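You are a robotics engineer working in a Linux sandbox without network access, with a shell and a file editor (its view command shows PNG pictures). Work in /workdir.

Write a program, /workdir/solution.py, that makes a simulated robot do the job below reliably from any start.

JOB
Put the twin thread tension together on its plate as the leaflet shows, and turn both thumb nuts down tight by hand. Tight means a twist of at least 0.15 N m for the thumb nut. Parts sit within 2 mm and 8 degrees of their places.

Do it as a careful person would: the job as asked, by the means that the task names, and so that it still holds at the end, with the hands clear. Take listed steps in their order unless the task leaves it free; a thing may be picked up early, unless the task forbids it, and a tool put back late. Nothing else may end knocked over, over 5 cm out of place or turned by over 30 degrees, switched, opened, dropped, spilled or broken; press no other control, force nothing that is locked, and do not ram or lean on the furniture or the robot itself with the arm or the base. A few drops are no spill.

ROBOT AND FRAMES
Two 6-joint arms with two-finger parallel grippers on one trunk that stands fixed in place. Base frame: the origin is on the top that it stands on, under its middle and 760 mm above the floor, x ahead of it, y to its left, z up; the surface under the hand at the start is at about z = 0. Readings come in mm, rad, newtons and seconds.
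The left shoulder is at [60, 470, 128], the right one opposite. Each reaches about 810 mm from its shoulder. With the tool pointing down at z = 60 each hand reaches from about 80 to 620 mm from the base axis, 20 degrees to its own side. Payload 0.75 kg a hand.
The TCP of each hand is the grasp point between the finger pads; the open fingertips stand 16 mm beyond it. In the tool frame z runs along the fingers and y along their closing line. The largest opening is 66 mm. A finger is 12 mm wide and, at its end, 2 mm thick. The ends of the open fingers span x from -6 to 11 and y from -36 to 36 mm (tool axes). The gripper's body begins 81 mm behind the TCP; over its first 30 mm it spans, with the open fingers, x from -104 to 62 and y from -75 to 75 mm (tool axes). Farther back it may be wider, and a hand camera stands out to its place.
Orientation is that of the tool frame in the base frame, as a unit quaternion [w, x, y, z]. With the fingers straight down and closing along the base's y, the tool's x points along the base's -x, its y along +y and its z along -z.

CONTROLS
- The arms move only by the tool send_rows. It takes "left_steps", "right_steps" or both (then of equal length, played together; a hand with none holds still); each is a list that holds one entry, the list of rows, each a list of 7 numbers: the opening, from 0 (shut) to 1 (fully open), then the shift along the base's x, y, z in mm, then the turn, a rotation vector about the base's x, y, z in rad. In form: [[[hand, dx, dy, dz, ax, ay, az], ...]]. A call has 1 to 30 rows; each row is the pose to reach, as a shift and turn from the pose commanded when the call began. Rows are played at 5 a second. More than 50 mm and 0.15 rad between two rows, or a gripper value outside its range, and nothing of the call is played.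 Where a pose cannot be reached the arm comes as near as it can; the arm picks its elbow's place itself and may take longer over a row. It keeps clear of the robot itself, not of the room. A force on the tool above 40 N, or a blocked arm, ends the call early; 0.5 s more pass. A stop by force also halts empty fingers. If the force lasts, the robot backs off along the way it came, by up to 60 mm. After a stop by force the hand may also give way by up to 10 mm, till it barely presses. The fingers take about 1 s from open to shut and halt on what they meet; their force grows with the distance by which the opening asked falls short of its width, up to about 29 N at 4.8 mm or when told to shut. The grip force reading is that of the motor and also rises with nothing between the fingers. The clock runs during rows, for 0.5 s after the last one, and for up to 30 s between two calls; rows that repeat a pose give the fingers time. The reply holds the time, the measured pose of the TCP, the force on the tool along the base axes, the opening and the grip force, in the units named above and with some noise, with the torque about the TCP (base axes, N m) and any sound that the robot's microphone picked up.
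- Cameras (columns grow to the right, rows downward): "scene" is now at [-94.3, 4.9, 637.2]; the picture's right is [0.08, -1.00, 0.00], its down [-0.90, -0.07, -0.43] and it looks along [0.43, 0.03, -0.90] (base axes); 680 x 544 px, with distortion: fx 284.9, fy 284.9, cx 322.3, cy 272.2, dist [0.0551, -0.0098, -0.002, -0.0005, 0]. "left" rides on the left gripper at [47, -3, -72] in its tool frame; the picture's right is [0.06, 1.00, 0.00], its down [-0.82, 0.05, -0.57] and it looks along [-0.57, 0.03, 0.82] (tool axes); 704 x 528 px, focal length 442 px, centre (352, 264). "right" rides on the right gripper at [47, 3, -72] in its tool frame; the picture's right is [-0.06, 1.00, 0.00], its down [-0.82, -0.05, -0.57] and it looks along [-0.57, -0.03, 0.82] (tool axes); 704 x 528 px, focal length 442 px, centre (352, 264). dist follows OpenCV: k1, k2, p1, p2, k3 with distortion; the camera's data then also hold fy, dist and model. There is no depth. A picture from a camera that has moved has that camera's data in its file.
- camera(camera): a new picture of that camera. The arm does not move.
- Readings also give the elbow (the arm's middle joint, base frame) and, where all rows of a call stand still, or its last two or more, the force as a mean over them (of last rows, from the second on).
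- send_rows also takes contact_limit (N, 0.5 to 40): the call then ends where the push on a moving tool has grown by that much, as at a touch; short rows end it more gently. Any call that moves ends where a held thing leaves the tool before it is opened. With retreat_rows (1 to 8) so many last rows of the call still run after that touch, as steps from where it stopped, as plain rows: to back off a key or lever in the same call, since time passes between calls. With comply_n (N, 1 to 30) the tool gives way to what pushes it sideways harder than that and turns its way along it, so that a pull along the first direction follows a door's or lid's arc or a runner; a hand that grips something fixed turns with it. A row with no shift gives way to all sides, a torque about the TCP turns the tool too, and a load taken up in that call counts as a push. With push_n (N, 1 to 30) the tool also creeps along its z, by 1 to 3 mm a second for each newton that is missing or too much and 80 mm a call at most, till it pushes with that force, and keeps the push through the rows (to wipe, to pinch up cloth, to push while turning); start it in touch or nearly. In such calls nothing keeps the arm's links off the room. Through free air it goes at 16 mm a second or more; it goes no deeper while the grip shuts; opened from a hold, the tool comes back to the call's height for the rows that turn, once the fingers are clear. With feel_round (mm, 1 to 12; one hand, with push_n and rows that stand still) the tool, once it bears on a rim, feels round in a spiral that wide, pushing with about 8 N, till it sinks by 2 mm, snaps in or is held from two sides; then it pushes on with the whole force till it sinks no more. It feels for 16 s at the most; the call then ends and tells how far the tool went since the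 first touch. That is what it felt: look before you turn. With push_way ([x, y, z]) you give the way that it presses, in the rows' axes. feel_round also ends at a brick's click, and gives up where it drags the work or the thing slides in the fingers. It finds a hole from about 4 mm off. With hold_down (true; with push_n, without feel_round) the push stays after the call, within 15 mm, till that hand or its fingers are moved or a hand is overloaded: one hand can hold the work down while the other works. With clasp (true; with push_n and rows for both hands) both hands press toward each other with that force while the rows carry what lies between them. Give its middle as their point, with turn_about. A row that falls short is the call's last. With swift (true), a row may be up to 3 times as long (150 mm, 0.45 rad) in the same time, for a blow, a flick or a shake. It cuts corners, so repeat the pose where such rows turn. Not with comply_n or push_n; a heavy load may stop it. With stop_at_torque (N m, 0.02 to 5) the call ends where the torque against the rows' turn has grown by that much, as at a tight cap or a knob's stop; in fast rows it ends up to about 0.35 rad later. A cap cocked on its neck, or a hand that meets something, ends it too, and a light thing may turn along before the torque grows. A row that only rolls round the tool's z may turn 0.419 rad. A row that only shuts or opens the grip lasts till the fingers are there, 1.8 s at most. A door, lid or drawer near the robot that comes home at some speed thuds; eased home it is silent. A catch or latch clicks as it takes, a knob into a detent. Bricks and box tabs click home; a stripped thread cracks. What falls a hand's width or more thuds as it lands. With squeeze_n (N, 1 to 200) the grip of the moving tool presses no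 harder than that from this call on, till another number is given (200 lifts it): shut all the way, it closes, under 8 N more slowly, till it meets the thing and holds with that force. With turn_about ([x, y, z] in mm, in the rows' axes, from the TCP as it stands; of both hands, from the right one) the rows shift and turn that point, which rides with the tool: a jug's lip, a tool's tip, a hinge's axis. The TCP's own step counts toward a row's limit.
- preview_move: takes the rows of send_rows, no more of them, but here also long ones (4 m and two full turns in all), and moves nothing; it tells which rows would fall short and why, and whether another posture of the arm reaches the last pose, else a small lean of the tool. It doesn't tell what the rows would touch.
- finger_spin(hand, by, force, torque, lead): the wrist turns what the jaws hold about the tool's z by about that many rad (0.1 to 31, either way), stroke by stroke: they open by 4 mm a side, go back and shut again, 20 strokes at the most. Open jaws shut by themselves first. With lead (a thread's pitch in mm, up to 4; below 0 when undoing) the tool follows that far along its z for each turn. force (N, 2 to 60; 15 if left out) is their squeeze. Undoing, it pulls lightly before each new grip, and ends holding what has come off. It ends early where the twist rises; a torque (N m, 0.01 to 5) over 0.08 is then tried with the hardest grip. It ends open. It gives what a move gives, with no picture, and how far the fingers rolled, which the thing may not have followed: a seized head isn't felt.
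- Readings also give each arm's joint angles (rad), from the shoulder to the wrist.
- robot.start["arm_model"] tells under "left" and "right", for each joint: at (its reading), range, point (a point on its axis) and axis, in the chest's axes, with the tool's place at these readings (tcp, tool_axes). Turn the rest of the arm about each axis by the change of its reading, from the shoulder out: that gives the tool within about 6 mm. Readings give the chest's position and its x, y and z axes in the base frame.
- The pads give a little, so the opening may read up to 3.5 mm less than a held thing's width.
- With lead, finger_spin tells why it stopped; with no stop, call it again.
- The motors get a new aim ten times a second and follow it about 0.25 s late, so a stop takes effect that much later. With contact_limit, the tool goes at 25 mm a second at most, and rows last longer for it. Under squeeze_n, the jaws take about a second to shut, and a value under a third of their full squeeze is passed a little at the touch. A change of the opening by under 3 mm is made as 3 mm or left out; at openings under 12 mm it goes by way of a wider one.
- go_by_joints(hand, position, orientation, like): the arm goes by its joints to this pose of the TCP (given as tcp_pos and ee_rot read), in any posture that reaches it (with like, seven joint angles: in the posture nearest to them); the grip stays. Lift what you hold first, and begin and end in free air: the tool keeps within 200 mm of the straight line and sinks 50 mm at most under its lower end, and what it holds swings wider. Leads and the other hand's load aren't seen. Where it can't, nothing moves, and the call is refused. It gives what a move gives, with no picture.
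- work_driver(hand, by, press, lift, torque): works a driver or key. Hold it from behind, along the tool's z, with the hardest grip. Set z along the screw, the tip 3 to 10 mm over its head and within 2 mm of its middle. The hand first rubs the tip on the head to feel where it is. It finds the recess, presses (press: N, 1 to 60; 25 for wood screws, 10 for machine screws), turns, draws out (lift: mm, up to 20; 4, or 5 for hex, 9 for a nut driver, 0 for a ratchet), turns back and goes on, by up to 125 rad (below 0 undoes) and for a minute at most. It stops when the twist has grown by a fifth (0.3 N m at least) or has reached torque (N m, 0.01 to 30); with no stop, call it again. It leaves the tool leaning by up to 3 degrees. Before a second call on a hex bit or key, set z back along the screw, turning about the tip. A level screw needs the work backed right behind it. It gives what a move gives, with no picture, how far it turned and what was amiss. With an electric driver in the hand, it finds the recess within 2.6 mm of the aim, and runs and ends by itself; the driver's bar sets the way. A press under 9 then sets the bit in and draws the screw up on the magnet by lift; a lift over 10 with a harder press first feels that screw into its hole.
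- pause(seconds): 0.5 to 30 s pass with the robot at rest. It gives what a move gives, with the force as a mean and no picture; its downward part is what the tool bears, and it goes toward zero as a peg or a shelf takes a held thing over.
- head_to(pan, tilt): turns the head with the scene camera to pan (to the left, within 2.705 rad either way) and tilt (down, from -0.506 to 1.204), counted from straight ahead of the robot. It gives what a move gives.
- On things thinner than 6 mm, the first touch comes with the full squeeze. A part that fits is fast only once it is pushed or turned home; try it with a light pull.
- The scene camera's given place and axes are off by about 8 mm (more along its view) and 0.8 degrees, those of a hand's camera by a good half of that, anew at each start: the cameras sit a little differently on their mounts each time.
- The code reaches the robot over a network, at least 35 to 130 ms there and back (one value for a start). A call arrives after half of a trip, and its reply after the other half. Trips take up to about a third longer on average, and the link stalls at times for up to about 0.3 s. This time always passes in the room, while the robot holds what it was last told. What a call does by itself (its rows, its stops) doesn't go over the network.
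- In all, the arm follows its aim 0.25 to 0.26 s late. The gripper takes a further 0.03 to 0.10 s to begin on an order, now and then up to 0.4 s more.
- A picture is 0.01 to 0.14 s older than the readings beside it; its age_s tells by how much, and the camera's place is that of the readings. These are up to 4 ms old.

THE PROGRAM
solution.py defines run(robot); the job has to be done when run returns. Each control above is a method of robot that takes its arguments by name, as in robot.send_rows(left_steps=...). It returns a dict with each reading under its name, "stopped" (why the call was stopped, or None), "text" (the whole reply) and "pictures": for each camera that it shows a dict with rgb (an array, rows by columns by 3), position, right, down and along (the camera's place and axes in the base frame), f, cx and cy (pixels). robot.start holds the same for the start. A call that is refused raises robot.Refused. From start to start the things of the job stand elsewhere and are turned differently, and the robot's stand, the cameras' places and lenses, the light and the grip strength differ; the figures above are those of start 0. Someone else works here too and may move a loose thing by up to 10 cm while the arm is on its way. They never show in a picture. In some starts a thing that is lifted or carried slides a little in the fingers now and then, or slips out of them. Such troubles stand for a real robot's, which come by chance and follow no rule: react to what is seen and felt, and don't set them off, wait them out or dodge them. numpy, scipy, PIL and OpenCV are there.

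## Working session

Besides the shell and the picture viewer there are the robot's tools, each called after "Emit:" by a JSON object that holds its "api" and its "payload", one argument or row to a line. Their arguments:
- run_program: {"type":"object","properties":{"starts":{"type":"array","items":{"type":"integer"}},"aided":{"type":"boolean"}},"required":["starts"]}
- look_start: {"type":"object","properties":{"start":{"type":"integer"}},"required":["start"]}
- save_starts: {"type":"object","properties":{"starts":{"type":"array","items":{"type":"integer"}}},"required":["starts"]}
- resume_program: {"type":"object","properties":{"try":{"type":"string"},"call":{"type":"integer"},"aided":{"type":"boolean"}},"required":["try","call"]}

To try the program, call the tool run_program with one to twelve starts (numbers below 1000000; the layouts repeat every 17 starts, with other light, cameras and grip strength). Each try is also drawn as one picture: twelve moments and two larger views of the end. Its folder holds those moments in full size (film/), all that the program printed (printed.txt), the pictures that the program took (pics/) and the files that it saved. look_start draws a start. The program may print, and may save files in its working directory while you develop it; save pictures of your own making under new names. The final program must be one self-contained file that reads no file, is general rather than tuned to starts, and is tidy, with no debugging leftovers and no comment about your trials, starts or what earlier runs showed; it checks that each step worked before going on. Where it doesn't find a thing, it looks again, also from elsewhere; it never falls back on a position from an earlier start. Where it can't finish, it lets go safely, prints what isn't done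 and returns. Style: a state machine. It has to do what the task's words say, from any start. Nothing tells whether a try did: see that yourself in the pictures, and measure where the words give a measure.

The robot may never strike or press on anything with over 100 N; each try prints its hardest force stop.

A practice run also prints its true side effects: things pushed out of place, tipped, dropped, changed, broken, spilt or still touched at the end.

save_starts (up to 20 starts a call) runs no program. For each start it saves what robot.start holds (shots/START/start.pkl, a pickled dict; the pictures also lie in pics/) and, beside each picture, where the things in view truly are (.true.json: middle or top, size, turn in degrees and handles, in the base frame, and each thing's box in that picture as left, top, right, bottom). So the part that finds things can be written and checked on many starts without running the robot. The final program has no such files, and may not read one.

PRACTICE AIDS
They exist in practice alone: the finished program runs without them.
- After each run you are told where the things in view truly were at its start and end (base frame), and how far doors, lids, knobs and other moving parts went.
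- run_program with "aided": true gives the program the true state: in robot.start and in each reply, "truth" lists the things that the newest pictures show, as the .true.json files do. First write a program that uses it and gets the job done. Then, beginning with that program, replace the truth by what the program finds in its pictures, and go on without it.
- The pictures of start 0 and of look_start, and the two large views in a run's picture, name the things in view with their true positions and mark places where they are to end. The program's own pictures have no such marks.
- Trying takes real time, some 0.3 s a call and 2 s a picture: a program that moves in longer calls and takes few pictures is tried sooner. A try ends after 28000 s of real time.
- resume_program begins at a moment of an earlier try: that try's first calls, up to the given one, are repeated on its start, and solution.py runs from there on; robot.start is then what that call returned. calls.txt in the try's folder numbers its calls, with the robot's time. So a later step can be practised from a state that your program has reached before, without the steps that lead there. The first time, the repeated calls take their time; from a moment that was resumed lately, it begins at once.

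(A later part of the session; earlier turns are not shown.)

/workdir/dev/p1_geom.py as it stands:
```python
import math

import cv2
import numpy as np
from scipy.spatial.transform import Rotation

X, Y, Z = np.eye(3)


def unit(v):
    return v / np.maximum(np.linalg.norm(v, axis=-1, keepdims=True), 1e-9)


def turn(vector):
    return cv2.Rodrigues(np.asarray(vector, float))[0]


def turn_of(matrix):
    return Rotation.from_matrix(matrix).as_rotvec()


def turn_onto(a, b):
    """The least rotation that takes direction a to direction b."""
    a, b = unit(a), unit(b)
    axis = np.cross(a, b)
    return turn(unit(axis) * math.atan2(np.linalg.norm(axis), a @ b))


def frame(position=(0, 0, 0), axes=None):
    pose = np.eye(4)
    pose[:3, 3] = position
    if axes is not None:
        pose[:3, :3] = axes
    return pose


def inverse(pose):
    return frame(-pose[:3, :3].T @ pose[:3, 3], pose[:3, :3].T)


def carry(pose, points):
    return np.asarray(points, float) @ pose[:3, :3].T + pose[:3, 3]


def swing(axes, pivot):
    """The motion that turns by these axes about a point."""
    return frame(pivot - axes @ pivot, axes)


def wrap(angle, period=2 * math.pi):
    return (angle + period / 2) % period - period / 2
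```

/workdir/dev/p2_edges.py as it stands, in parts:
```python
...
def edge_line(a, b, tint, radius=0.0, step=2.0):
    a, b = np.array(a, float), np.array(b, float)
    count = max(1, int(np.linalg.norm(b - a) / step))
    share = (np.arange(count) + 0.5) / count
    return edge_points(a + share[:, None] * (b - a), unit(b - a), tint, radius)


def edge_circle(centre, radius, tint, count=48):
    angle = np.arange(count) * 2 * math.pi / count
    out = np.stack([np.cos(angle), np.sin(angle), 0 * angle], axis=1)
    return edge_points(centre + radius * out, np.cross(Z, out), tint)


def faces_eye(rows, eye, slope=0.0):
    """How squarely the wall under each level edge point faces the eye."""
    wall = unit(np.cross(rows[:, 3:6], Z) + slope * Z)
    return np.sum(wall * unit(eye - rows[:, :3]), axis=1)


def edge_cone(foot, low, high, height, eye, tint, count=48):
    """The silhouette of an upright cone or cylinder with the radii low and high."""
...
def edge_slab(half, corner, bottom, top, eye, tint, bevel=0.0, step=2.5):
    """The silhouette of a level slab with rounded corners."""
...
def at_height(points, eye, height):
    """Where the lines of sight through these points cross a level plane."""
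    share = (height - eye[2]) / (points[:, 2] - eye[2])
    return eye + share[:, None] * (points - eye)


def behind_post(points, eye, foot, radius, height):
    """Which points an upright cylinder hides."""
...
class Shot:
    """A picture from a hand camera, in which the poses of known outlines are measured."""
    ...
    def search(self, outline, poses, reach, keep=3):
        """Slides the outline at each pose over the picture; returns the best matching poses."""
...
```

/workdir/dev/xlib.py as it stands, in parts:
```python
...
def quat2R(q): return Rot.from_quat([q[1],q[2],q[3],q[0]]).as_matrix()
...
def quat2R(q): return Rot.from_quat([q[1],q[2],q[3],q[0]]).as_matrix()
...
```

```bash
cd /workdir; cat /tmp/t5.py; echo ------; cat /tmp/t7.py; echo -----; cat dev/viz.py dev/common.py dev/mont.py dev/e4.py
```

```text
exec(open('dev/common.py').read())
for f in ('p1_geom','p2_edges','p3_models','calib'): exec(open(f'dev/{f}.py').read())
from scipy.optimize import least_squares
axes=pickle.load(open('/tmp/axes.pkl','rb'))
F=dict(xa=8.3,xb=-1.6,ya=0.0,yb=0.0,tip=15.,oy=1.0,ox=0.15,oy0=1.5,ix=-0.25,iy=0.05)
def finger_lines(F,w):
    out=[]
    for sd in (1,-1):
        g=w/2
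        A=np.array([F['xa'],sd*(g+F['ya']),F['tip']]); B=np.array([F['xb'],sd*(g+F['yb']),F['tip']])
        A2=A+[0,sd*F['oy0'],0]
        o=np.array([F['ox'],sd*F['oy'],-1]); i=np.array([F['ix'],sd*F['iy'],-1])
        for a,b in ((A2+o*22,A2+o*1.5),(A+0.08*(B-A),B-0.08*(B-A)),(B+i,B+i*38)):
            out.append((a,b) if sd==1 else (b,a))
    return out
def outline(F,w):
    return lambda e: np.vstack([edge_line(a,b,DARK,step=0.7) for a,b in finger_lines(F,w)])
views=[]
for st in (0,7,13):
    L=pickle.load(open(f'runs/006_start{st}/log.pkl','rb'))
    for d in L['pics']:
        if d['tag']=='fingers': views.append([Shot(d['pic']),(st,d['cam']),d[d['cam']+'_gripper_width']])
s,k,w=views[0]
T=inverse(frame((0,0,3))@axes[k])
grid([overlay(v[0],[(outline(F,v[2]),T)],1) for v in views[:4]],'/tmp/a.png',2)
F.update(ox=0.03,iy=0.1,oz0=0.0)
def finger_lines(F,w):
    out=[]
    for sd in (1,-1):
        g=w/2
        A=np.array([F['xa'],sd*(g+F['ya']),F['tip']]); B=np.array([F['xb'],sd*(g+F['yb']),F['tip']])
        A2=A+[F['oz0'],sd*F['oy0'],0]
        o=np.array([F['ox'],sd*F['oy'],-1]); i=np.array([F['ix'],sd*F['iy'],-1])
        for a,b in ((A2+o*22,A2+o*1.5),(A+0.12*(B-A),B-0.08*(B-A)),(B+i,B+i*50)):
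            out.append((a,b) if sd==1 else (b,a))
    return out
keys=sorted(axes); keys=[k for k in keys if k[0]!=5]
names=list(F)
D={k:np.zeros(6) for k in keys}
def mount(k,e): return frame(e[:3],turn(e[3:]))@axes[k]
for k in keys:
    s,_,w=[v for v in views if v[1]==k][0]
    T=inverse(axes[k]); c=s.search(outline(F,w),[T@frame((0,0,dz)) for dz in (-10,-7,-4,0,4,7,10)],20,1)[0]
    T=s.fit(outline(F,w),T,(5,0.01),reaches=(16,12,8,6),start=c)[0]; D[k][2]=(inverse(T)@inverse(axes[k]))[2,3]
for reach in (14,8,4,2,2):
    obs=[]
    for s,k,w in views:
        T=inverse(mount(k,D[k]))
        for j,(a,b) in enumerate(finger_lines(F,w)):
            _,px,n,t=s.lay(lambda e:edge_line(a,b,DARK,step=1.0),T); ok=s.clear(px); px,n,t=px[ok],n[ok],t[ok]
            off,st=s.steps(px,n,t,reach); g=st>20
            obs.append((s,k,w,j,s.rays((px+off[:,None]*n)[g])))
    def res(x):
        F2=dict(zip(names,x)); r=[]
        Ts={k:inverse(mount(k,x[len(names)+6*i:][:6])) for i,k in enumerate(keys)}
        for s,k,w,j,rays in obs:
            a,b=carry(Ts[k],np.array(finger_lines(F2,w)[j])); r.append(rays@unit(np.cross(a,b))*442)
        r.append((x[len(names):].reshape(-1,6)/[0.1,0.1,4,0.001,0.001,0.01]).ravel()*0.5)
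        r.append([(F2['tip']-16)*100,F2['oz0']*100])
        return np.concatenate(r)
    o=least_squares(res,np.r_[[F[n] for n in names],np.concatenate([D[k] for k in keys])],loss='soft_l1',f_scale=0.5,max_nfev=25,x_scale='jac')
    F=dict(zip(names,o.x)); D={k:o.x[len(names)+6*i:][:6] for i,k in enumerate(keys)}
    print(reach,np.median(abs(o.fun)),{k:round(float(v),3) for k,v in F.items()})
for k in keys: print(k,D[k]*[1,1,1,57.3,57.3,57.3], mount(k,D[k])[:3,3])
grid([overlay(v[0],[(outline(F,v[2]),inverse(mount(v[1],D[v[1]])))],0.66) for v in views[::3][:6]],'/tmp/a.png',3)
pickle.dump({k:mount(k,D[k]) for k in keys},open('/tmp/mounts.pkl','wb'))
------
exec(open('dev/common.py').read())
for f in ('p1_geom','p2_edges','p3_models','calib'): exec(open(f'dev/{f}.py').read())
WOOD=(0.7,0,-0.9); METAL=(-0.7,0,0.7); RED=(0.2,-1,0); ANY=(0,0,0)
B=dict(half=62.,th=8.,bev=1.5,peg=35.,dr=15.,dz=26.,dh=3.5,pr=17.,pz0=22.,pz=26.,ph=3.5,s0=12.,sz0=22.,s1=8.,sz=44.,sh=3.5,dhz=26.)
def part(kind,c,eye,B):
    c=np.array([c[0],c[1],0.])
    if kind=='tension disc': return [edge_circle(c+Z*B['dz'],B['dr'],METAL),edge_circle(c+Z*B['dhz'],B['dh'],DARK,16)]
    if kind=='felt pad': return [edge_cone(c+Z*B['pz0'],B['pr'],B['pr'],B['pz']-B['pz0'],eye,RED),edge_circle(c+Z*B['pz'],B['ph'],(-1,0,0),16)]
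    b=edge_circle(c+Z*B['sz0'],B['s0'],(-1,-0.3,0.3)); t=edge_circle(c+Z*B['sz'],B['s1'],ANY,32)
    return [b[faces_eye(b,eye)>0.1],t,edge_circle(c+Z*B['sz'],B['sh'],DARK,16)]
def board_outline(eye,B=B,kinds=()):
    r=edge_slab((B['half'],)*2,B['bev']+0.01,0,B['th'],eye,WOOD,B['bev'],3)
    for k,c in kinds: r=r[~behind_post(r[:,:3],eye,np.r_[np.array(c)*35,22],19 if k!='tension spring' else 13,4 if k!='tension spring' else 22)]
    return np.vstack([r]+[e for k,c in kinds for e in part(k,np.array(c)*B['peg'],eye,B)])
V=[]
for st in (0,5,7,13):
    L=pickle.load(open(f'runs/006_start{st}/log.pkl','rb')); tr=L['pics'][-1]['truth']
    for h,sg in (('right',-1),('left',1)):
        b=[t for t in tr if t['name']=='peg board' and t['centre'][1]*sg>0][0]
        W=frame(np.r_[b['centre'][:2],0],turn(Z*np.radians(b['yaw']+90)))
        kinds=[(t['name'],np.sign(carry(inverse(W),t['centre'])[:2])) for t in tr if t['name'] in('felt pad','tension disc','tension spring') and t['centre'][1]*sg>0]
        for d in L['pics']:
            if d['tag']!='board' or d['cam']!=h: continue
            s=Shot(d['pic']); darkmask(s); o=lambda e:board_outline(e,B,kinds)
            T0=inverse(s.read)@W
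            cs=s.search(o,[T0@frame((0,0,dz),turn(Z*a)) for a in (-0.06,0,0.06) for dz in (-10,0,10)],100)
            T,sh,n=max([s.fit(o,T0,(15,0.08),np.array([0,0,86.]),reaches=(14,10,7,5,4,2.5,2),start=k) for k in cs],key=lambda r:r[2])
            print(f'{sh:.2f}/{n}',end=' '); W=s.read@T
            if sh>0.5: V.append([s,T,dict(kinds=kinds),d])
        print()
B=calibrate(V,board_outline,B,[k for k in B if k not in('peg','bev','pz')],iters=8,reaches=(6,5,4,3,2.5,2))
grid([overlay(V[k][0],[(lambda e:board_outline(e,B,**V[k][2]),V[k][1])],1)[:400] for k in (1,4,8,13,24,len(V)-1)],'/tmp/a.png',2)
pickle.dump([(v[3],v[1],v[2]) for v in V],open('/tmp/board_fits.pkl','wb'))
-----
import numpy as np, cv2
def overlay(shot, items, s=2, crop=None):
    im=cv2.resize(np.clip(shot.rgb,0,255).astype(np.uint8),None,fx=s,fy=s,interpolation=cv2.INTER_CUBIC)
    for outline,pose in items:
        pts,px,n,t=shot.lay(outline,pose)
        if len(px)==0: continue
        off,st=shot.steps(px,n,t,2.5); ok=shot.clear(px)
        for p,o,a,k in zip(px,off,st,ok):
            if np.abs(p).max()>3000: continue
            c=(0,0,255) if not k else ((0,200,0) if abs(o)<1.2 and a>5 else (255,0,0))
            cv2.circle(im,tuple(np.round(((p+0.5)*s-0.5)*16).astype(int)),int(16*max(1,s*0.6)),c,-1,cv2.LINE_AA,4)
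    if crop: im=im[int(crop[1]*s):int(crop[3]*s),int(crop[0]*s):int(crop[2]*s)]
    return np.ascontiguousarray(im)
import pickle,sys,time,glob,json
sys.path.insert(0,'/workdir/dev'); from plot import *; from viz import *; from kin import *
np.set_printoptions(precision=2,suppress=True,linewidth=200)
def darkmask(s):
    dark=(s.rgb.max(axis=2)<62)&(np.ptp(s.rgb,axis=2)<14); dark=cv2.morphologyEx(dark.astype(np.uint8),cv2.MORPH_OPEN,np.ones((5,5))); s.blocked=cv2.dilate(dark,np.ones((15,15)))
import sys
from PIL import Image, ImageDraw
def mont(files,out,cols=2,rot=True,scale=1.0,crop=None):
    ims=[]
    for f in files:
        im=Image.open(f).convert('RGB')
        if crop: im=im.crop(crop)
        if rot and 'scene' not in f: im=im.rotate(180)
        if scale!=1: im=im.resize((int(im.width*scale),int(im.height*scale)),Image.LANCZOS)
        ImageDraw.Draw(im).text((4,4),f.split('/')[-1],fill=(255,255,0))
        ims.append(im)
    w=max(i.width for i in ims);h=max(i.height for i in ims)
    W=Image.new('RGB',(w*cols,h*((len(ims)+cols-1)//cols)))
    for k,im in enumerate(ims): W.paste(im,((k%cols)*w,(k//cols)*h))
    W.save(out)
if __name__=='__main__':
    import argparse
    a=argparse.ArgumentParser(); a.add_argument('files',nargs='+'); a.add_argument('-o',default='/tmp/a.png'); a.add_argument('-c',type=int,default=2); a.add_argument('-s',type=float,default=1); a.add_argument('--crop'); a.add_argument('--rot',action='store_true')
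    a=a.parse_args()
    mont(a.files,a.o,a.c,a.rot,a.s,tuple(map(int,a.crop.split(','))) if a.crop else None)
def run(robot):
    x=X(robot)
    T={}
    for t in robot.start['truth']: T.setdefault(t['name'],[]).append(np.array(t['centre']))
    boards=sorted(T['peg board'],key=lambda b:-b[1])[:2]
    s=robot.start['pictures']['scene']
    im=s['rgb'].astype(float); g=((im[...,1]-im[...,0])/(im[...,1]+1)>0.22)&(im[...,1]>=im[...,2]*0.93)
    v,u=np.nonzero(g); d=np.outer((u-s['cx'])/s['f'],s['right'])+np.outer((v-s['cy'])/s['f'],s['down'])+s['along']
    p=s['position']+d*((8-s['position'][2])/d[:,2])[:,None]
    p=p[(p[:,0]>120)&(p[:,0]<330)&(abs(p[:,1])<220)]
    c=np.r_[np.percentile(p[:,0],3)+42,np.percentile(p[:,1],[2,98]).mean(),0]; print('plate',c)
    x.goto('left',[200,350,220],DOWN)
    x.goto('right',[200,-350,220],DOWN)
    for h,sg,b in (('right',-1,boards[1]),('left',1,boards[0])):
        x.goto(h,c+[-20,sg*45,190],DOWN,hold=2); x.snap(h,'plate')
        x.goto(h,c+[-10,sg*45,150],Rz(sg*0.3)@DOWN,hold=2)
        for k in range(7):
            x.snap(h,'roll')
            ax=x.cmd[h][1][:,2]
            x.shift(h,(0,0,0),ax*sg*0.35,hold=2)
        x.goto(h,c+[-10,sg*45,190],DOWN)
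        for off,yaw,pit in (((-10,0,170),0,0),((10,0,130),0.6,0),((-60,0,120),0.2,-0.35),((20,20,90),0,0),((-30,-20,90),0.3,0)):
            x.goto(h,b*[1,1,0]+off,Rz(-sg*yaw)@Ry(pit)@DOWN,hold=2); x.snap(h,'board')
        x.goto(h,b*[1,1,0]+[0,0,200],DOWN)
        x.goto(h,[200,sg*380,150],Rz(-sg*1.0)@Ry(0.5)@DOWN,hold=2)
        for op in (1,0.7,0.45,0.25):
            x.shift(h,(0,0,0),op=op,hold=5); x.snap(h,'fingers')
        x.goto(h,[200,sg*350,220],DOWN,op=1)
    x.log.append(dict(tag='truth',truth=robot.start['truth'],c=c))
    x.save()
```

View /workdir/start0/pics/000_scene.png

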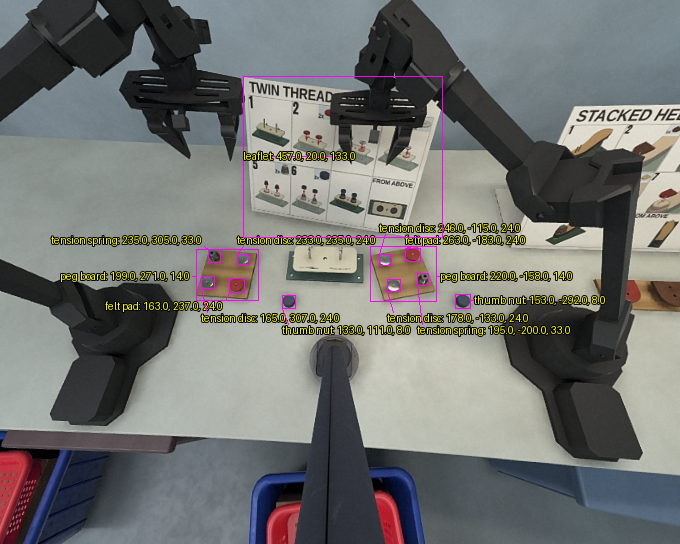

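```bash
cd /workdir; cat dev/calib.py dev/plot.py; ls runs/003_start0/pics | head -60; ls runs/006_start0 runs/006_start0/pics | head -70; python -c "
import json;print(json.dumps(json.load(open('shots/0/pics/000_scene.true.json')))[:3000])"; python -c "
import pickle;d=pickle.load(open('shots/0/start.pkl','rb'));print(d['arm_model']);print(d.keys())"
```

```text
from scipy.spatial import cKDTree
def calibrate(views, outline, G, free, iters=8, reaches=(5,4,3,3,2.5,2,2,2), slack=(15,0.08), gprior=3.0):
    """views: list of [shot, pose, kwargs]; outline(eye,G,**kw)"""
    G=dict(G)
    for it in range(iters):
        reach=reaches[min(it,len(reaches)-1)]
        H=np.eye(len(free))/gprior**2; b=np.zeros(len(free)); tot=0; ss=0; ng=0
        for v in views:
            s,T,kw=v[:3]
            o=lambda e:outline(e,G,**kw)
            T,_,_=s.fit(o,T,slack,reaches=(reach,reach)); v[1]=T
            pts,px,n,t=s.lay(o,T); ok=s.clear(px); pts,px,n,t=pts[ok],px[ok],n[ok],t[ok]
            off,st=s.steps(px,n,t,reach)
            w=np.clip((st-3)/25,0,1)/(1+(off/max(reach/2.5,0.7))**2)**2
            flat=(px-s.centre)/s.f
            pull=np.column_stack([n,-np.sum(n*flat,axis=1)])*s.f/pts[:,2:]
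            Jp=np.hstack([pull,np.cross(pts-T[:3,3],pull)])
            Jg=np.zeros((len(px),len(free)))
            for k,name in enumerate(free):
                G2=dict(G); h=0.02; G2[name]+=h
                _,p2,n2,_=s.lay(lambda e:outline(e,G2,**kw),T)
                d,j=cKDTree(np.c_[p2,3*n2]).query(np.c_[px,3*n])
                Jg[:,k]=np.where(d<8,np.clip(np.sum(unit(n2[j]+n)*(p2[j]-px),axis=1)/h,-12,12),0)
            A=Jp.T*w@Jp+np.diag(np.repeat(slack,3)**-2.); B=Jp.T*w@Jg
            H+=Jg.T*w@Jg-B.T@np.linalg.solve(A,B); b+=Jg.T*w@off-B.T@np.linalg.solve(A,Jp.T*w@off)
            g=(abs(off)<1.2)&(st>5); tot+=len(off); ng+=g.sum(); ss+=(off[g]**2).sum()
        d=np.linalg.solve(H,b)
        for k,name in enumerate(free): G[name]+=d[k]
        print(it,round(ng/tot,3),round((ss/ng)**.5,3),{k:round(float(G[k]),2) for k in free})
    print('sd',dict(zip(free,np.round(np.sqrt(np.diag(np.linalg.inv(H)))*0.5,3).tolist())))
    return G
import numpy as np, cv2
COL=[(255,0,0),(0,150,0),(0,0,255),(200,0,200),(0,170,170),(200,140,0),(0,0,0)]
def panel(series,title='',w=700,h=300,lines=True):
    im=np.full((h,w,3),255,np.uint8)
    xs=np.concatenate([np.asarray(s[0],float) for s in series]); ys=np.concatenate([np.asarray(s[1],float) for s in series])
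    x0,x1,y0,y1=xs.min(),xs.max(),ys.min(),ys.max()
    x1+=1e-9;y1+=1e-9
    f=lambda x,y:(int(55+(x-x0)/(x1-x0)*(w-65)),int(h-22-(y-y0)/(y1-y0)*(h-40)))
    for t in np.linspace(0,1,5):
        cv2.line(im,f(x0,y0+t*(y1-y0)),f(x1,y0+t*(y1-y0)),(220,220,220)); cv2.line(im,f(x0+t*(x1-x0),y0),f(x0+t*(x1-x0),y1),(220,220,220))
        cv2.putText(im,f'{y0+t*(y1-y0):.2f}',(0,f(x0,y0+t*(y1-y0))[1]+4),0,0.4,(0,0,0)); cv2.putText(im,f'{x0+t*(x1-x0):.1f}',(f(x0+t*(x1-x0),y0)[0]-25,h-5),0,0.4,(0,0,0))
    for s,c in zip(series,COL*9):
        P=[f(a,b) for a,b in zip(*s[:2])]
        for i,p in enumerate(P):
            cv2.circle(im,p,2,c,-1)
            if i and lines: cv2.line(im,P[i-1],p,c,1,cv2.LINE_AA)
    cv2.putText(im,title,(60,14),0,0.5,(0,0,0))
    return im
def grid(ims,out,cols=2):
    h=max(i.shape[0] for i in ims); w=max(i.shape[1] for i in ims)
    W=np.zeros((h*((len(ims)+cols-1)//cols),w*cols,3),np.uint8)
    for k,i in enumerate(ims):
        if i.ndim==2: i=np.dstack([i]*3)
        W[(k//cols)*h:(k//cols)*h+i.shape[0],(k%cols)*w:(k%cols)*w+i.shape[1]]=i
    cv2.imwrite(out,W[...,::-1])
000_left.json
000_left.png
000_right.json
000_right.png
000_scene.json
000_scene.png
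003_right.json
003_right.png
005_right.json
005_right.png
008_right.json
008_right.png
011_right.json
011_right.png
014_right.json
014_right.png
018_right.json
018_right.png
021_right.json
021_right.png
025_right.json
025_right.png
028_right.json
028_right.png
032_right.json
032_right.png
035_right.json
035_right.png
038_scene.json
038_scene.png
runs/006_start0:
calls.txt
film
film.png
log.pkl
pics
printed.txt
solution.py

runs/006_start0/pics:
000_left.json
000_left.png
000_right.json
000_right.png
000_scene.json
000_scene.png
005_right.json
005_right.png
007_right.json
007_right.png
009_right.json
009_right.png
012_right.json
012_right.png
014_right.json
014_right.png
016_right.json
016_right.png
019_right.json
019_right.png
021_right.json
021_right.png
026_right.json
026_right.png
028_right.json
028_right.png
031_right.json
031_right.png
033_right.json
033_right.png
035_right.json
035_right.png
040_right.json
040_right.png
043_right.json
043_right.png
045_right.json
045_right.png
048_right.json
048_right.png
052_left.json
052_left.png
054_left.json
054_left.png
056_left.json
056_left.png
059_left.json
059_left.png
061_left.json
061_left.png
063_left.json
063_left.png
066_left.json
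066_left.png
068_left.json
068_left.png
073_left.json
073_left.png
075_left.json
075_left.png
{"time_s": 0.0, "things": [{"name": "felt pad", "centre": [163.0, 237.0, 24.0], "size": [34.0, 34.0, 4.0], "yaw": -92.0, "tilt": 0, "foot_top_z": [22.0, 26.0], "box": [229, 278, 244, 292]}, {"name": "tension disc", "centre": [165.0, 307.0, 24.0], "size": [30.0, 30.0, 4.0], "yaw": -92.0, "tilt": 0, "foot_top_z": [22.0, 26.0], "box": [201, 276, 214, 288]}, {"name": "tension disc", "centre": [233.0, 235.0, 24.0], "size": [30.0, 30.0, 4.0], "yaw": -92.0, "tilt": 0, "foot_top_z": [22.0, 26.0], "box": [237, 254, 249, 264]}, {"name": "tension spring", "centre": [235.0, 305.0, 33.0], "size": [24.0, 24.0, 22.0], "yaw": -92.0, "tilt": 0, "foot_top_z": [22.0, 44.0], "box": [208, 249, 220, 262]}, {"name": "felt pad", "centre": [263.0, -183.0, 24.0], "size": [34.0, 34.0, 4.0], "yaw": -76.0, "tilt": 0, "foot_top_z": [22.0, 26.0], "box": [405, 248, 420, 261]}, {"name": "tension disc", "centre": [178.0, -133.0, 24.0], "size": [30.0, 30.0, 4.0], "yaw": -76.0, "tilt": 0, "foot_top_z": [22.0, 26.0], "box": [387, 279, 400, 291]}, {"name": "tension disc", "centre": [246.0, -115.0, 24.0], "size": [30.0, 30.0, 4.0], "yaw": -76.0, "tilt": 0, "foot_top_z": [22.0, 26.0], "box": [379, 254, 391, 265]}, {"name": "tension spring", "centre": [195.0, -200.0, 33.0], "size": [24.0, 24.0, 22.0], "yaw": -76.0, "tilt": 0, "foot_top_z": [22.0, 44.0], "box": [417, 273, 428, 285]}, {"name": "thumb nut", "centre": [133.0, 111.0, 8.0], "size": [29.0, 29.0, 15.0], "yaw": 0.0, "tilt": 0, "foot_top_z": [0.0, 15.0], "box": [282, 295, 295, 308]}, {"name": "thumb nut", "centre": [153.0, -292.0, 8.0], "size": [29.0, 29.0, 15.0], "yaw": 61.0, "tilt": 0, "foot_top_z": [0.0, 15.0], "box": [455, 294, 470, 308]}, {"name": "leaflet",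 "centre": [457.0, 20.0, 133.0], "size": [420.0, 193.0, 265.0], "yaw": -99.0, "tilt": 0, "foot_top_z": [0.0, 265.0], "box": [243, 76, 442, 237]}, {"name": "peg board", "centre": [220.0, -158.0, 14.0], "size": [124.0, 124.0, 28.0], "yaw": -76.0, "tilt": 0, "foot_top_z": [0.0, 28.0], "box": [370, 246, 436, 301]}, {"name": "peg board", "centre": [199.0, 271.0, 14.0], "size": [124.0, 124.0, 28.0], "yaw": -92.0, "tilt": 0, "foot_top_z": [0.0, 28.0], "box": [196, 249, 258, 300]}]}
{'left': {'at': [0.85434, -0.04765, 0.0, 1.35699, 0.00035, 1.84202, 0.85259], 'range': [[-3.05433, 3.05433], [-1.81514, 1.22173], [0.0, 0.0], [0.03491, 3.10669], [-3.05433, 3.05433], [-1.8326, 2.19911], [-3.05433, 3.05433]], 'point': [[60.0, 470.0, -48.0], [60.0, 470.0, 0.0], [60.0, 470.0, 0.0], [89.7, 435.9, 302.5], [216.6, 290.2, 354.3], [280.0, 217.4, 380.1], [279.3, 218.1, 275.4]], 'axis': [[0.0, 0.0, -1.0], [0.7541, 0.6568, 0.0], [0.0, 0.0, 0.0], [0.7541, 0.6568, 0.0], [-0.6344, 0.7285, -0.2586], [0.7542, 0.6567, -0.0003], [0.0065, -0.007, 1.0]], 'slides': [False, False, False, False, False, False, False], 'tcp': [278.8, 218.8, 180.4], 'tool_axes': [[-1.0, 0.001, 0.0058], [0.0011, 1.0, 0.007], [-0.0057, 0.007, -1.0]]}, 'right': {'at': [0.95853, 0.6648, 0.0, 0.49323, 0.00087, 1.99701, 0.95661], 'range': [[-3.05433, 3.05433], [-1.81514, 1.22173], [0.0, 0.0], [0.03491, 3.10669], [-3.05433, 3.05433], [-1.8326, 2.19911], [-3.05433, 3.05433]], 'point': [[60.0, -470.0, -48.0], [60.0, -470.0, 0.0], [60.0, -470.0, 0.0], [193.3, -280.2, 199.4], [298.6, -130.3, 279.7], [351.2, -55.3, 319.8], [350.4, -56.4, 215.1]], 'axis': [[0.0, 0.0, 1.0], [-0.8183, 0.5748, 0.0], [0.0, 0.0, 0.0], [-0.8183, 0.5748, 0.0], [0.5265, 0.7496, 0.4012], [-0.8185, 0.5745, 0.0008], [-0.0083, -0.0105, -0.9999]], 'slides': [False, False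, False, False, False, False, False], 'tcp': [349.7, -57.4, 120.1], 'tool_axes': [[-1.0, -0.0014, 0.0075], [-0.0015, 0.9999, -0.0105], [-0.0075, -0.0105, -0.9999]]}}
dict_keys(['stopped', 'text', 'clock', 'left_tcp_pos', 'left_ee_rot', 'left_wrist_force', 'left_wrist_torque', 'left_gripper_width', 'left_grip_force', 'left_joint angles', 'left_elbow', 'right_tcp_pos', 'right_ee_rot', 'right_wrist_force', 'right_wrist_torque', 'right_gripper_width', 'right_grip_force', 'right_joint angles', 'right_elbow', 'chest position', 'chest axes', 'head pan, tilt', 'pictures', 'arm_model'])
```

```bash
cd /workdir; python dev/mont.py runs/006_start0/pics/005_right.png runs/006_start0/pics/033_right.png runs/003_start0/pics/032_right.png runs/003_start0/pics/035_right.png -o /tmp/a.png -c 2
```

```text
(no output)
```

View /tmp/a.png

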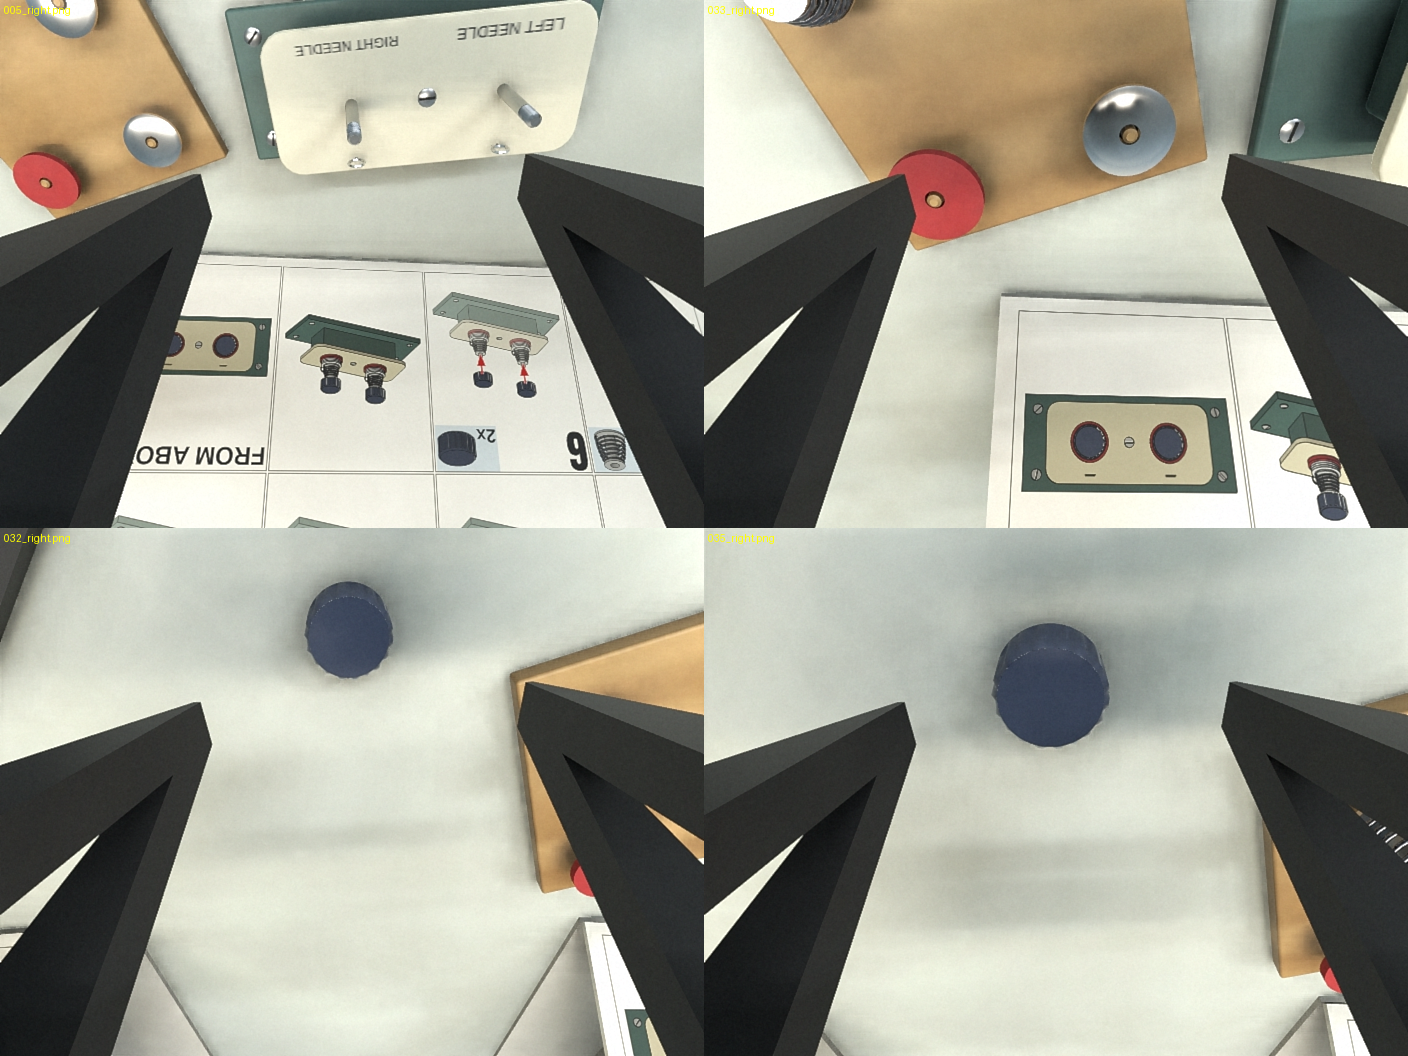

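```bash
cd /workdir; cat > dev/p3_models.py <<'EOF'


# ---------------------------------------------------------------- the shapes of things (mm)

FAINT_EDGE = 3.0
ANY, DARK, RED, BLUE = (0, 0, 0), (-0.33, -0.33, -0.33), (0.2, -1, 0), (-0.6, -0.5, 0.2)
CREAM, GREEN, WOOD = (0.9, 0.3, -0.5), (-0.7, -0.2, 0), (0.7, 0, -0.9)
STEEL, CHROME = (-0.9, -0.3, 0.6), (-0.7, 0, 0.7)

SLAB_TOP, THREAD_START, STUD_TIP, STUD_RADIUS, STUD_APART = 45.8, 76.3, 88.4, 2.95, 72
PEG_SEAT, PEG_APART, HOLE_RADIUS = 22, 70, 3.4
FINGERTIP, PINCH_X, FULL_OPENING = 16, 3.4, 66

Kind = namedtuple('Kind', 'name radius height')
PAD, DISC = Kind('felt pad', 17, 4), Kind('tension disc', 15, 4)
SPRING, NUT = Kind('tension spring', 12, 22), Kind('thumb nut', 14, 15)
LEAFLET_ORDER = (PAD, DISC, DISC, SPRING, NUT)
PEGS = [np.array([x * PEG_APART / 2, y * PEG_APART / 2, PEG_SEAT]) for x in (1, -1) for y in (1, -1)]


def stud_foot(side):
    return np.array([0, side * STUD_APART / 2, SLAB_TOP])


def part_outline(kind, eye, foot=np.zeros(3)):
    """The edges of an upright part whose underside has its middle at foot."""
    top = foot + kind.height * Z
    if kind is PAD:
        return np.vstack([edge_cone(foot, kind.radius, kind.radius, kind.height, eye, RED),
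                          edge_circle(top, HOLE_RADIUS, (-1, 0, 0), 16)])
    if kind is DISC:
        return np.vstack([edge_circle(top - 0.95 * Z, kind.radius, ANY),
                          edge_circle(top, HOLE_RADIUS, ANY, 16)])
    if kind is SPRING:
        base = edge_circle(foot + 1.6 * Z, kind.radius, ANY)
        return np.vstack([base[faces_eye(base, eye) > 0.1], edge_circle(top, 8.05, ANY, 32),
                          edge_circle(top, HOLE_RADIUS, ANY, 16)])
    return edge_cone(foot, kind.radius, kind.radius, kind.height, eye, BLUE, 64)


def part_hull(kind):
    ring = edge_circle(np.zeros(3), kind.radius, ANY, 16)[:, :3]
    return np.vstack([ring, ring * (0.8 if kind is SPRING else 1) + kind.height * Z])


def unhidden(rows, eye, parts):
    """The edge points that none of these (kind, foot) parts hides."""
    for kind, foot in parts:
        rows = rows[~behind_post(rows[:, :3], eye, foot, kind.radius + 1.5, kind.height)]
    return rows


def board_outline(eye, parts=()):
    board = unhidden(edge_slab((62, 62), 1.51, 0, 8, eye, WOOD, 1.5, 3), eye, parts)
    return np.vstack([board] + [part_outline(kind, eye, foot) for kind, foot in parts])


def plate_outline(eye, parts=()):
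    face = edge_slab((33.8, 74.85), 12.25, SLAB_TOP - 4.4, SLAB_TOP, eye, CREAM)
    below = np.abs(at_height(face[:, :3], eye, 8)[:, :2])
    face = face[(face[:, 2] > SLAB_TOP - 1) | (below < (38, 93)).all(axis=1)]
    base = edge_slab((39.7, 94.6), 1.51, 0, 8, eye, GREEN, 1.5, 3.5)
    base = base[(np.abs(at_height(base[:, :3], eye, SLAB_TOP)[:, :2]) > (36, 77)).any(axis=1)]
    rows = [face, base, edge_circle((0, 0, SLAB_TOP + 0.7), 4.5, STEEL, 20)]
    for side in (1, -1):
        foot, shank = stud_foot(side), THREAD_START - SLAB_TOP
        plain = edge_cone(foot, STUD_RADIUS, STUD_RADIUS, shank, eye, DARK, 16)
        rows += [plain[plain[:, 2] < THREAD_START - 1],
                 edge_cone(foot + shank * Z, STUD_RADIUS, STUD_RADIUS, STUD_TIP - 1.5 - THREAD_START,
                           eye, STEEL, 24)]
    return unhidden(np.vstack(rows), eye, parts)


def finger_corners(opening, side, rise=0):
    """The corners of a finger's section at this height over its tip, in the tool frame."""
    tip = np.array([[8.33, -0.05, 0], [8.33, 1.85, 0], [-1.47, 1.85, 0], [-1.47, -0.11, 0]])
    flare = np.array([[0.199, 0.103, -1], [0.199, 0.443, -1], [-0.366, 0.443, -1], [-0.366, 0.103, -1]])
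    return (tip + rise * flare + (0, opening / 2, FINGERTIP)) * (1, side, 1)


def fingers_outline(opening):
    rows = []
    for side in (1, -1):
        tip, low, high, higher = (finger_corners(opening, side, rise) for rise in (0, 1.5, 22, 50))
        end = (tip[0] + 0.12 * (tip[3] - tip[0]), tip[3] + 0.08 * (tip[0] - tip[3]))
        for ends in ((high[1], low[1]), end, (low[3], higher[3])):
            rows.append(edge_line(*ends[::side], DARK, step=0.7))
    return np.vstack(rows)
EOF
sed -i 's/^import math$/import math\nfrom collections import namedtuple/' dev/p1_geom.py
cat > /tmp/t10.py <<'EOF'
exec(open('dev/common.py').read())
for f in ('p1_geom','p2_edges','p3_models'): exec(open(f'dev/{f}.py').read())
M=pickle.load(open('/tmp/mounts.pkl','rb'))
def tool(d,h): return frame(d[h+'_tcp_pos'],quat2R(d[h+'_ee_rot']))
def calib(s,w,N):
    o=lambda e:fingers_outline(w); T0=inverse(N)
    cs=s.search(o,[frame((0,0,dz))@T0 for dz in (-9,-6,-3,0,3,6,9)],70,3)
    return max([s.fit(o,T0,(6,0.03),np.zeros(3),reaches=(16,12,8,6,4,2.5,2),start=c) for c in cs],key=lambda r:r[2])
for st in (0,7,13):
    L=pickle.load(open(f'runs/006_start{st}/log.pkl','rb'))
    S=pickle.load(open(f'shots/{st}/start.pkl','rb'))
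    for h in ('left','right'):
        items=[(S['pictures'][h],S)]+[(d['pic'],d) for d in L['pics'] if d['tag']=='fingers' and d['cam']==h]
        for pic,d in items:
            s=Shot(pic); N=inverse(tool(d,h))@s.read
            T,sh,n=calib(s,d[h+'_gripper_width'],N)
            E=inverse(T)@inverse(M[(st,h)])
            print(st,h,d[h+'_gripper_width'],f'{sh:.2f}/{n}',carry(E,[0,0,12])-[0,0,12],turn_of(E[:3,:3])*57.3,'nom',N[:3,3],turn_of(N[:3,:3])*57.3)
print(S['left_ee_rot'],S['left_joint angles'],S['pictures']['left']['right'],S['pictures']['left']['position'])
EOF
python /tmp/t10.py
```

```text
0 left 65.9 1.00/234 [-0.03 -0.02 -0.05] [-0.05 -0.1  -0.06] nom [ 47.63  -2.06 -71.73] [-28.13 -26.46  83.6 ]
0 left 65.9 1.00/234 [-0.01 -0.03 -0.07] [-0.04 -0.1  -0.04] nom [ 48.56  -2.7  -71.07] [-28.19 -26.49  83.57]
0 left 45.9 1.00/234 [-0.04 -0.01  0.04] [-0.06 -0.07 -0.09] nom [ 48.39  -2.59 -71.33] [-28.12 -26.52  83.61]
0 left 30.0 1.00/233 [ 0.03 -0.02 -0.08] [-0.11 -0.06 -0.21] nom [ 48.46  -2.58 -71.27] [-28.13 -26.51  83.61]
0 left 15.9 0.97/227 [-0.34  0.05  0.86] [-0.2   0.04 -0.43] nom [ 48.39  -2.36 -71.19] [-28.08 -26.48  83.63]
0 right 65.9 0.99/231 [-0.02  0.04 -0.03] [ 0.06 -0.13  0.07] nom [ 47.27   2.28 -71.25] [-26.85 -28.65  90.23]
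0 right 65.9 1.00/234 [-0.01  0.03 -0.05] [ 0.03 -0.1   0.02] nom [ 47.65   2.29 -71.05] [-26.76 -28.57  90.2 ]
0 right 45.9 1.00/233 [-0.04  0.01  0.03] [ 0.07 -0.11  0.09] nom [ 47.51   2.46 -70.74] [-26.84 -28.57  90.31]
0 right 30.0 1.00/234 [ 0.06  0.01 -0.15] [ 0.12 -0.07  0.21] nom [ 47.51   2.46 -70.74] [-26.84 -28.57  90.31]
0 right 15.9 1.00/234 [-0.26  0.    0.7 ] [ 0.23 -0.04  0.47] nom [ 47.46   2.21 -70.89] [-26.89 -28.55  90.3 ]
7 left 66.0 1.00/233 [-0.03 -0.01 -0.03] [-0.   -0.02 -0.01] nom [ 47.58  -3.47 -71.74] [-28.02 -26.39  83.72]
7 left 66.0 1.00/234 [-0.04 -0.02 -0.01] [-0.02 -0.03 -0.01] nom [ 47.18  -3.65 -71.95] [-28.04 -26.4   83.74]
7 left 46.1 1.00/234 [ 0.06 -0.02 -0.2 ] [-0.09 -0.06 -0.09] nom [ 47.02  -3.43 -71.89] [-28.06 -26.52  83.69]
7 left 30.0 1.00/234 [-0.07 -0.    0.17] [-0.1  -0.   -0.18] nom [ 47.08  -3.48 -71.96] [-28.   -26.46  83.69]
7 left 16.1 1.00/233 [ 0.14 -0.02 -0.31] [-0.2  -0.01 -0.44] nom [ 46.99  -3.9  -72.08] [-28.17 -26.46  83.7 ]
7 right 66.0 1.00/234 [-0.08  0.03  0.03] [ 0.04 -0.12  0.04] nom [ 47.26   3.1  -70.87] [-26.93 -28.58  90.28]
7 right 66.0 1.00/234 [-0.08  0.02  0.05] [ 0.04 -0.1   0.03] nom [ 46.72   3.21 -71.28] [-26.89 -28.53  90.28]
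7 right 46.1 1.00/233 [ 0.04  0.02 -0.2 ] [ 0.07 -0.1   0.09] nom [ 46.74   3.24 -71.59] [-26.87 -28.47  90.26]
7 right 30.0 1.00/234 [-0.03  0.01  0.01] [ 0.12 -0.06  0.21] nom [ 46.84   3.13 -71.53] [-26.94 -28.47  90.31]
7 right 16.1 1.00/234 [ 0.35  0.03 -0.83] [ 0.24 -0.04  0.51] nom [ 47.25   3.13 -71.54] [-26.87 -28.5   90.29]
13 left 66.0 1.00/233 [-0.02 -0.03 -0.05] [-0.04 -0.06 -0.03] nom [ 47.87  -3.77 -71.34] [-28.15 -26.4   83.63]
13 left 66.0 1.00/234 [-0.01 -0.01 -0.03] [-0.01 -0.04  0.01] nom [ 47.04  -3.49 -71.77] [-28.08 -26.38  83.62]
13 left 46.0 1.00/234 [-0.01 -0.01 -0.03] [-0.02 -0.04 -0.03] nom [ 46.96  -3.41 -71.45] [-28.08 -26.35  83.6 ]
13 left 30.0 1.00/234 [ 0.   -0.01 -0.06] [-0.06 -0.06 -0.12] nom [ 46.88  -3.3  -71.6 ] [-28.08 -26.36  83.58]
13 left 16.0 0.99/232 [ 0.05 -0.01 -0.15] [-0.12 -0.   -0.27] nom [ 47.24  -3.19 -71.73] [-28.06 -26.31  83.57]
13 right 66.0 0.99/232 [-0.04  0.03 -0.07] [ 0.07 -0.11  0.08] nom [ 47.72   3.64 -71.16] [-26.91 -28.42  90.17]
13 right 66.0 1.00/234 [-0.03  0.03 -0.04] [ 0.06 -0.08  0.06] nom [ 46.68   3.06 -71.54] [-27.   -28.49  90.1 ]
13 right 46.0 1.00/234 [-0.02  0.02 -0.03] [ 0.1  -0.05  0.15] nom [ 46.61   3.25 -71.56] [-26.89 -28.6   90.11]
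13 right 30.0 1.00/234 [ 0.02  0.02 -0.04] [0.16 0.   0.32] nom [ 47.17   3.4  -71.11] [-26.98 -28.61  90.12]
13 right 17.0 1.00/234 [ 0.08  0.01 -0.07] [0.14 0.09 0.3 ] nom [ 47.17   3.31 -71.22] [-26.98 -28.59  90.14]
[-0.004, 0.0, 1.0, 0.003] [0.871, 0.124, 0.0, 1.213, 0.003, 1.815, 0.871] [-0.06  1.    0.01] [260.8 170.  359.9]
```

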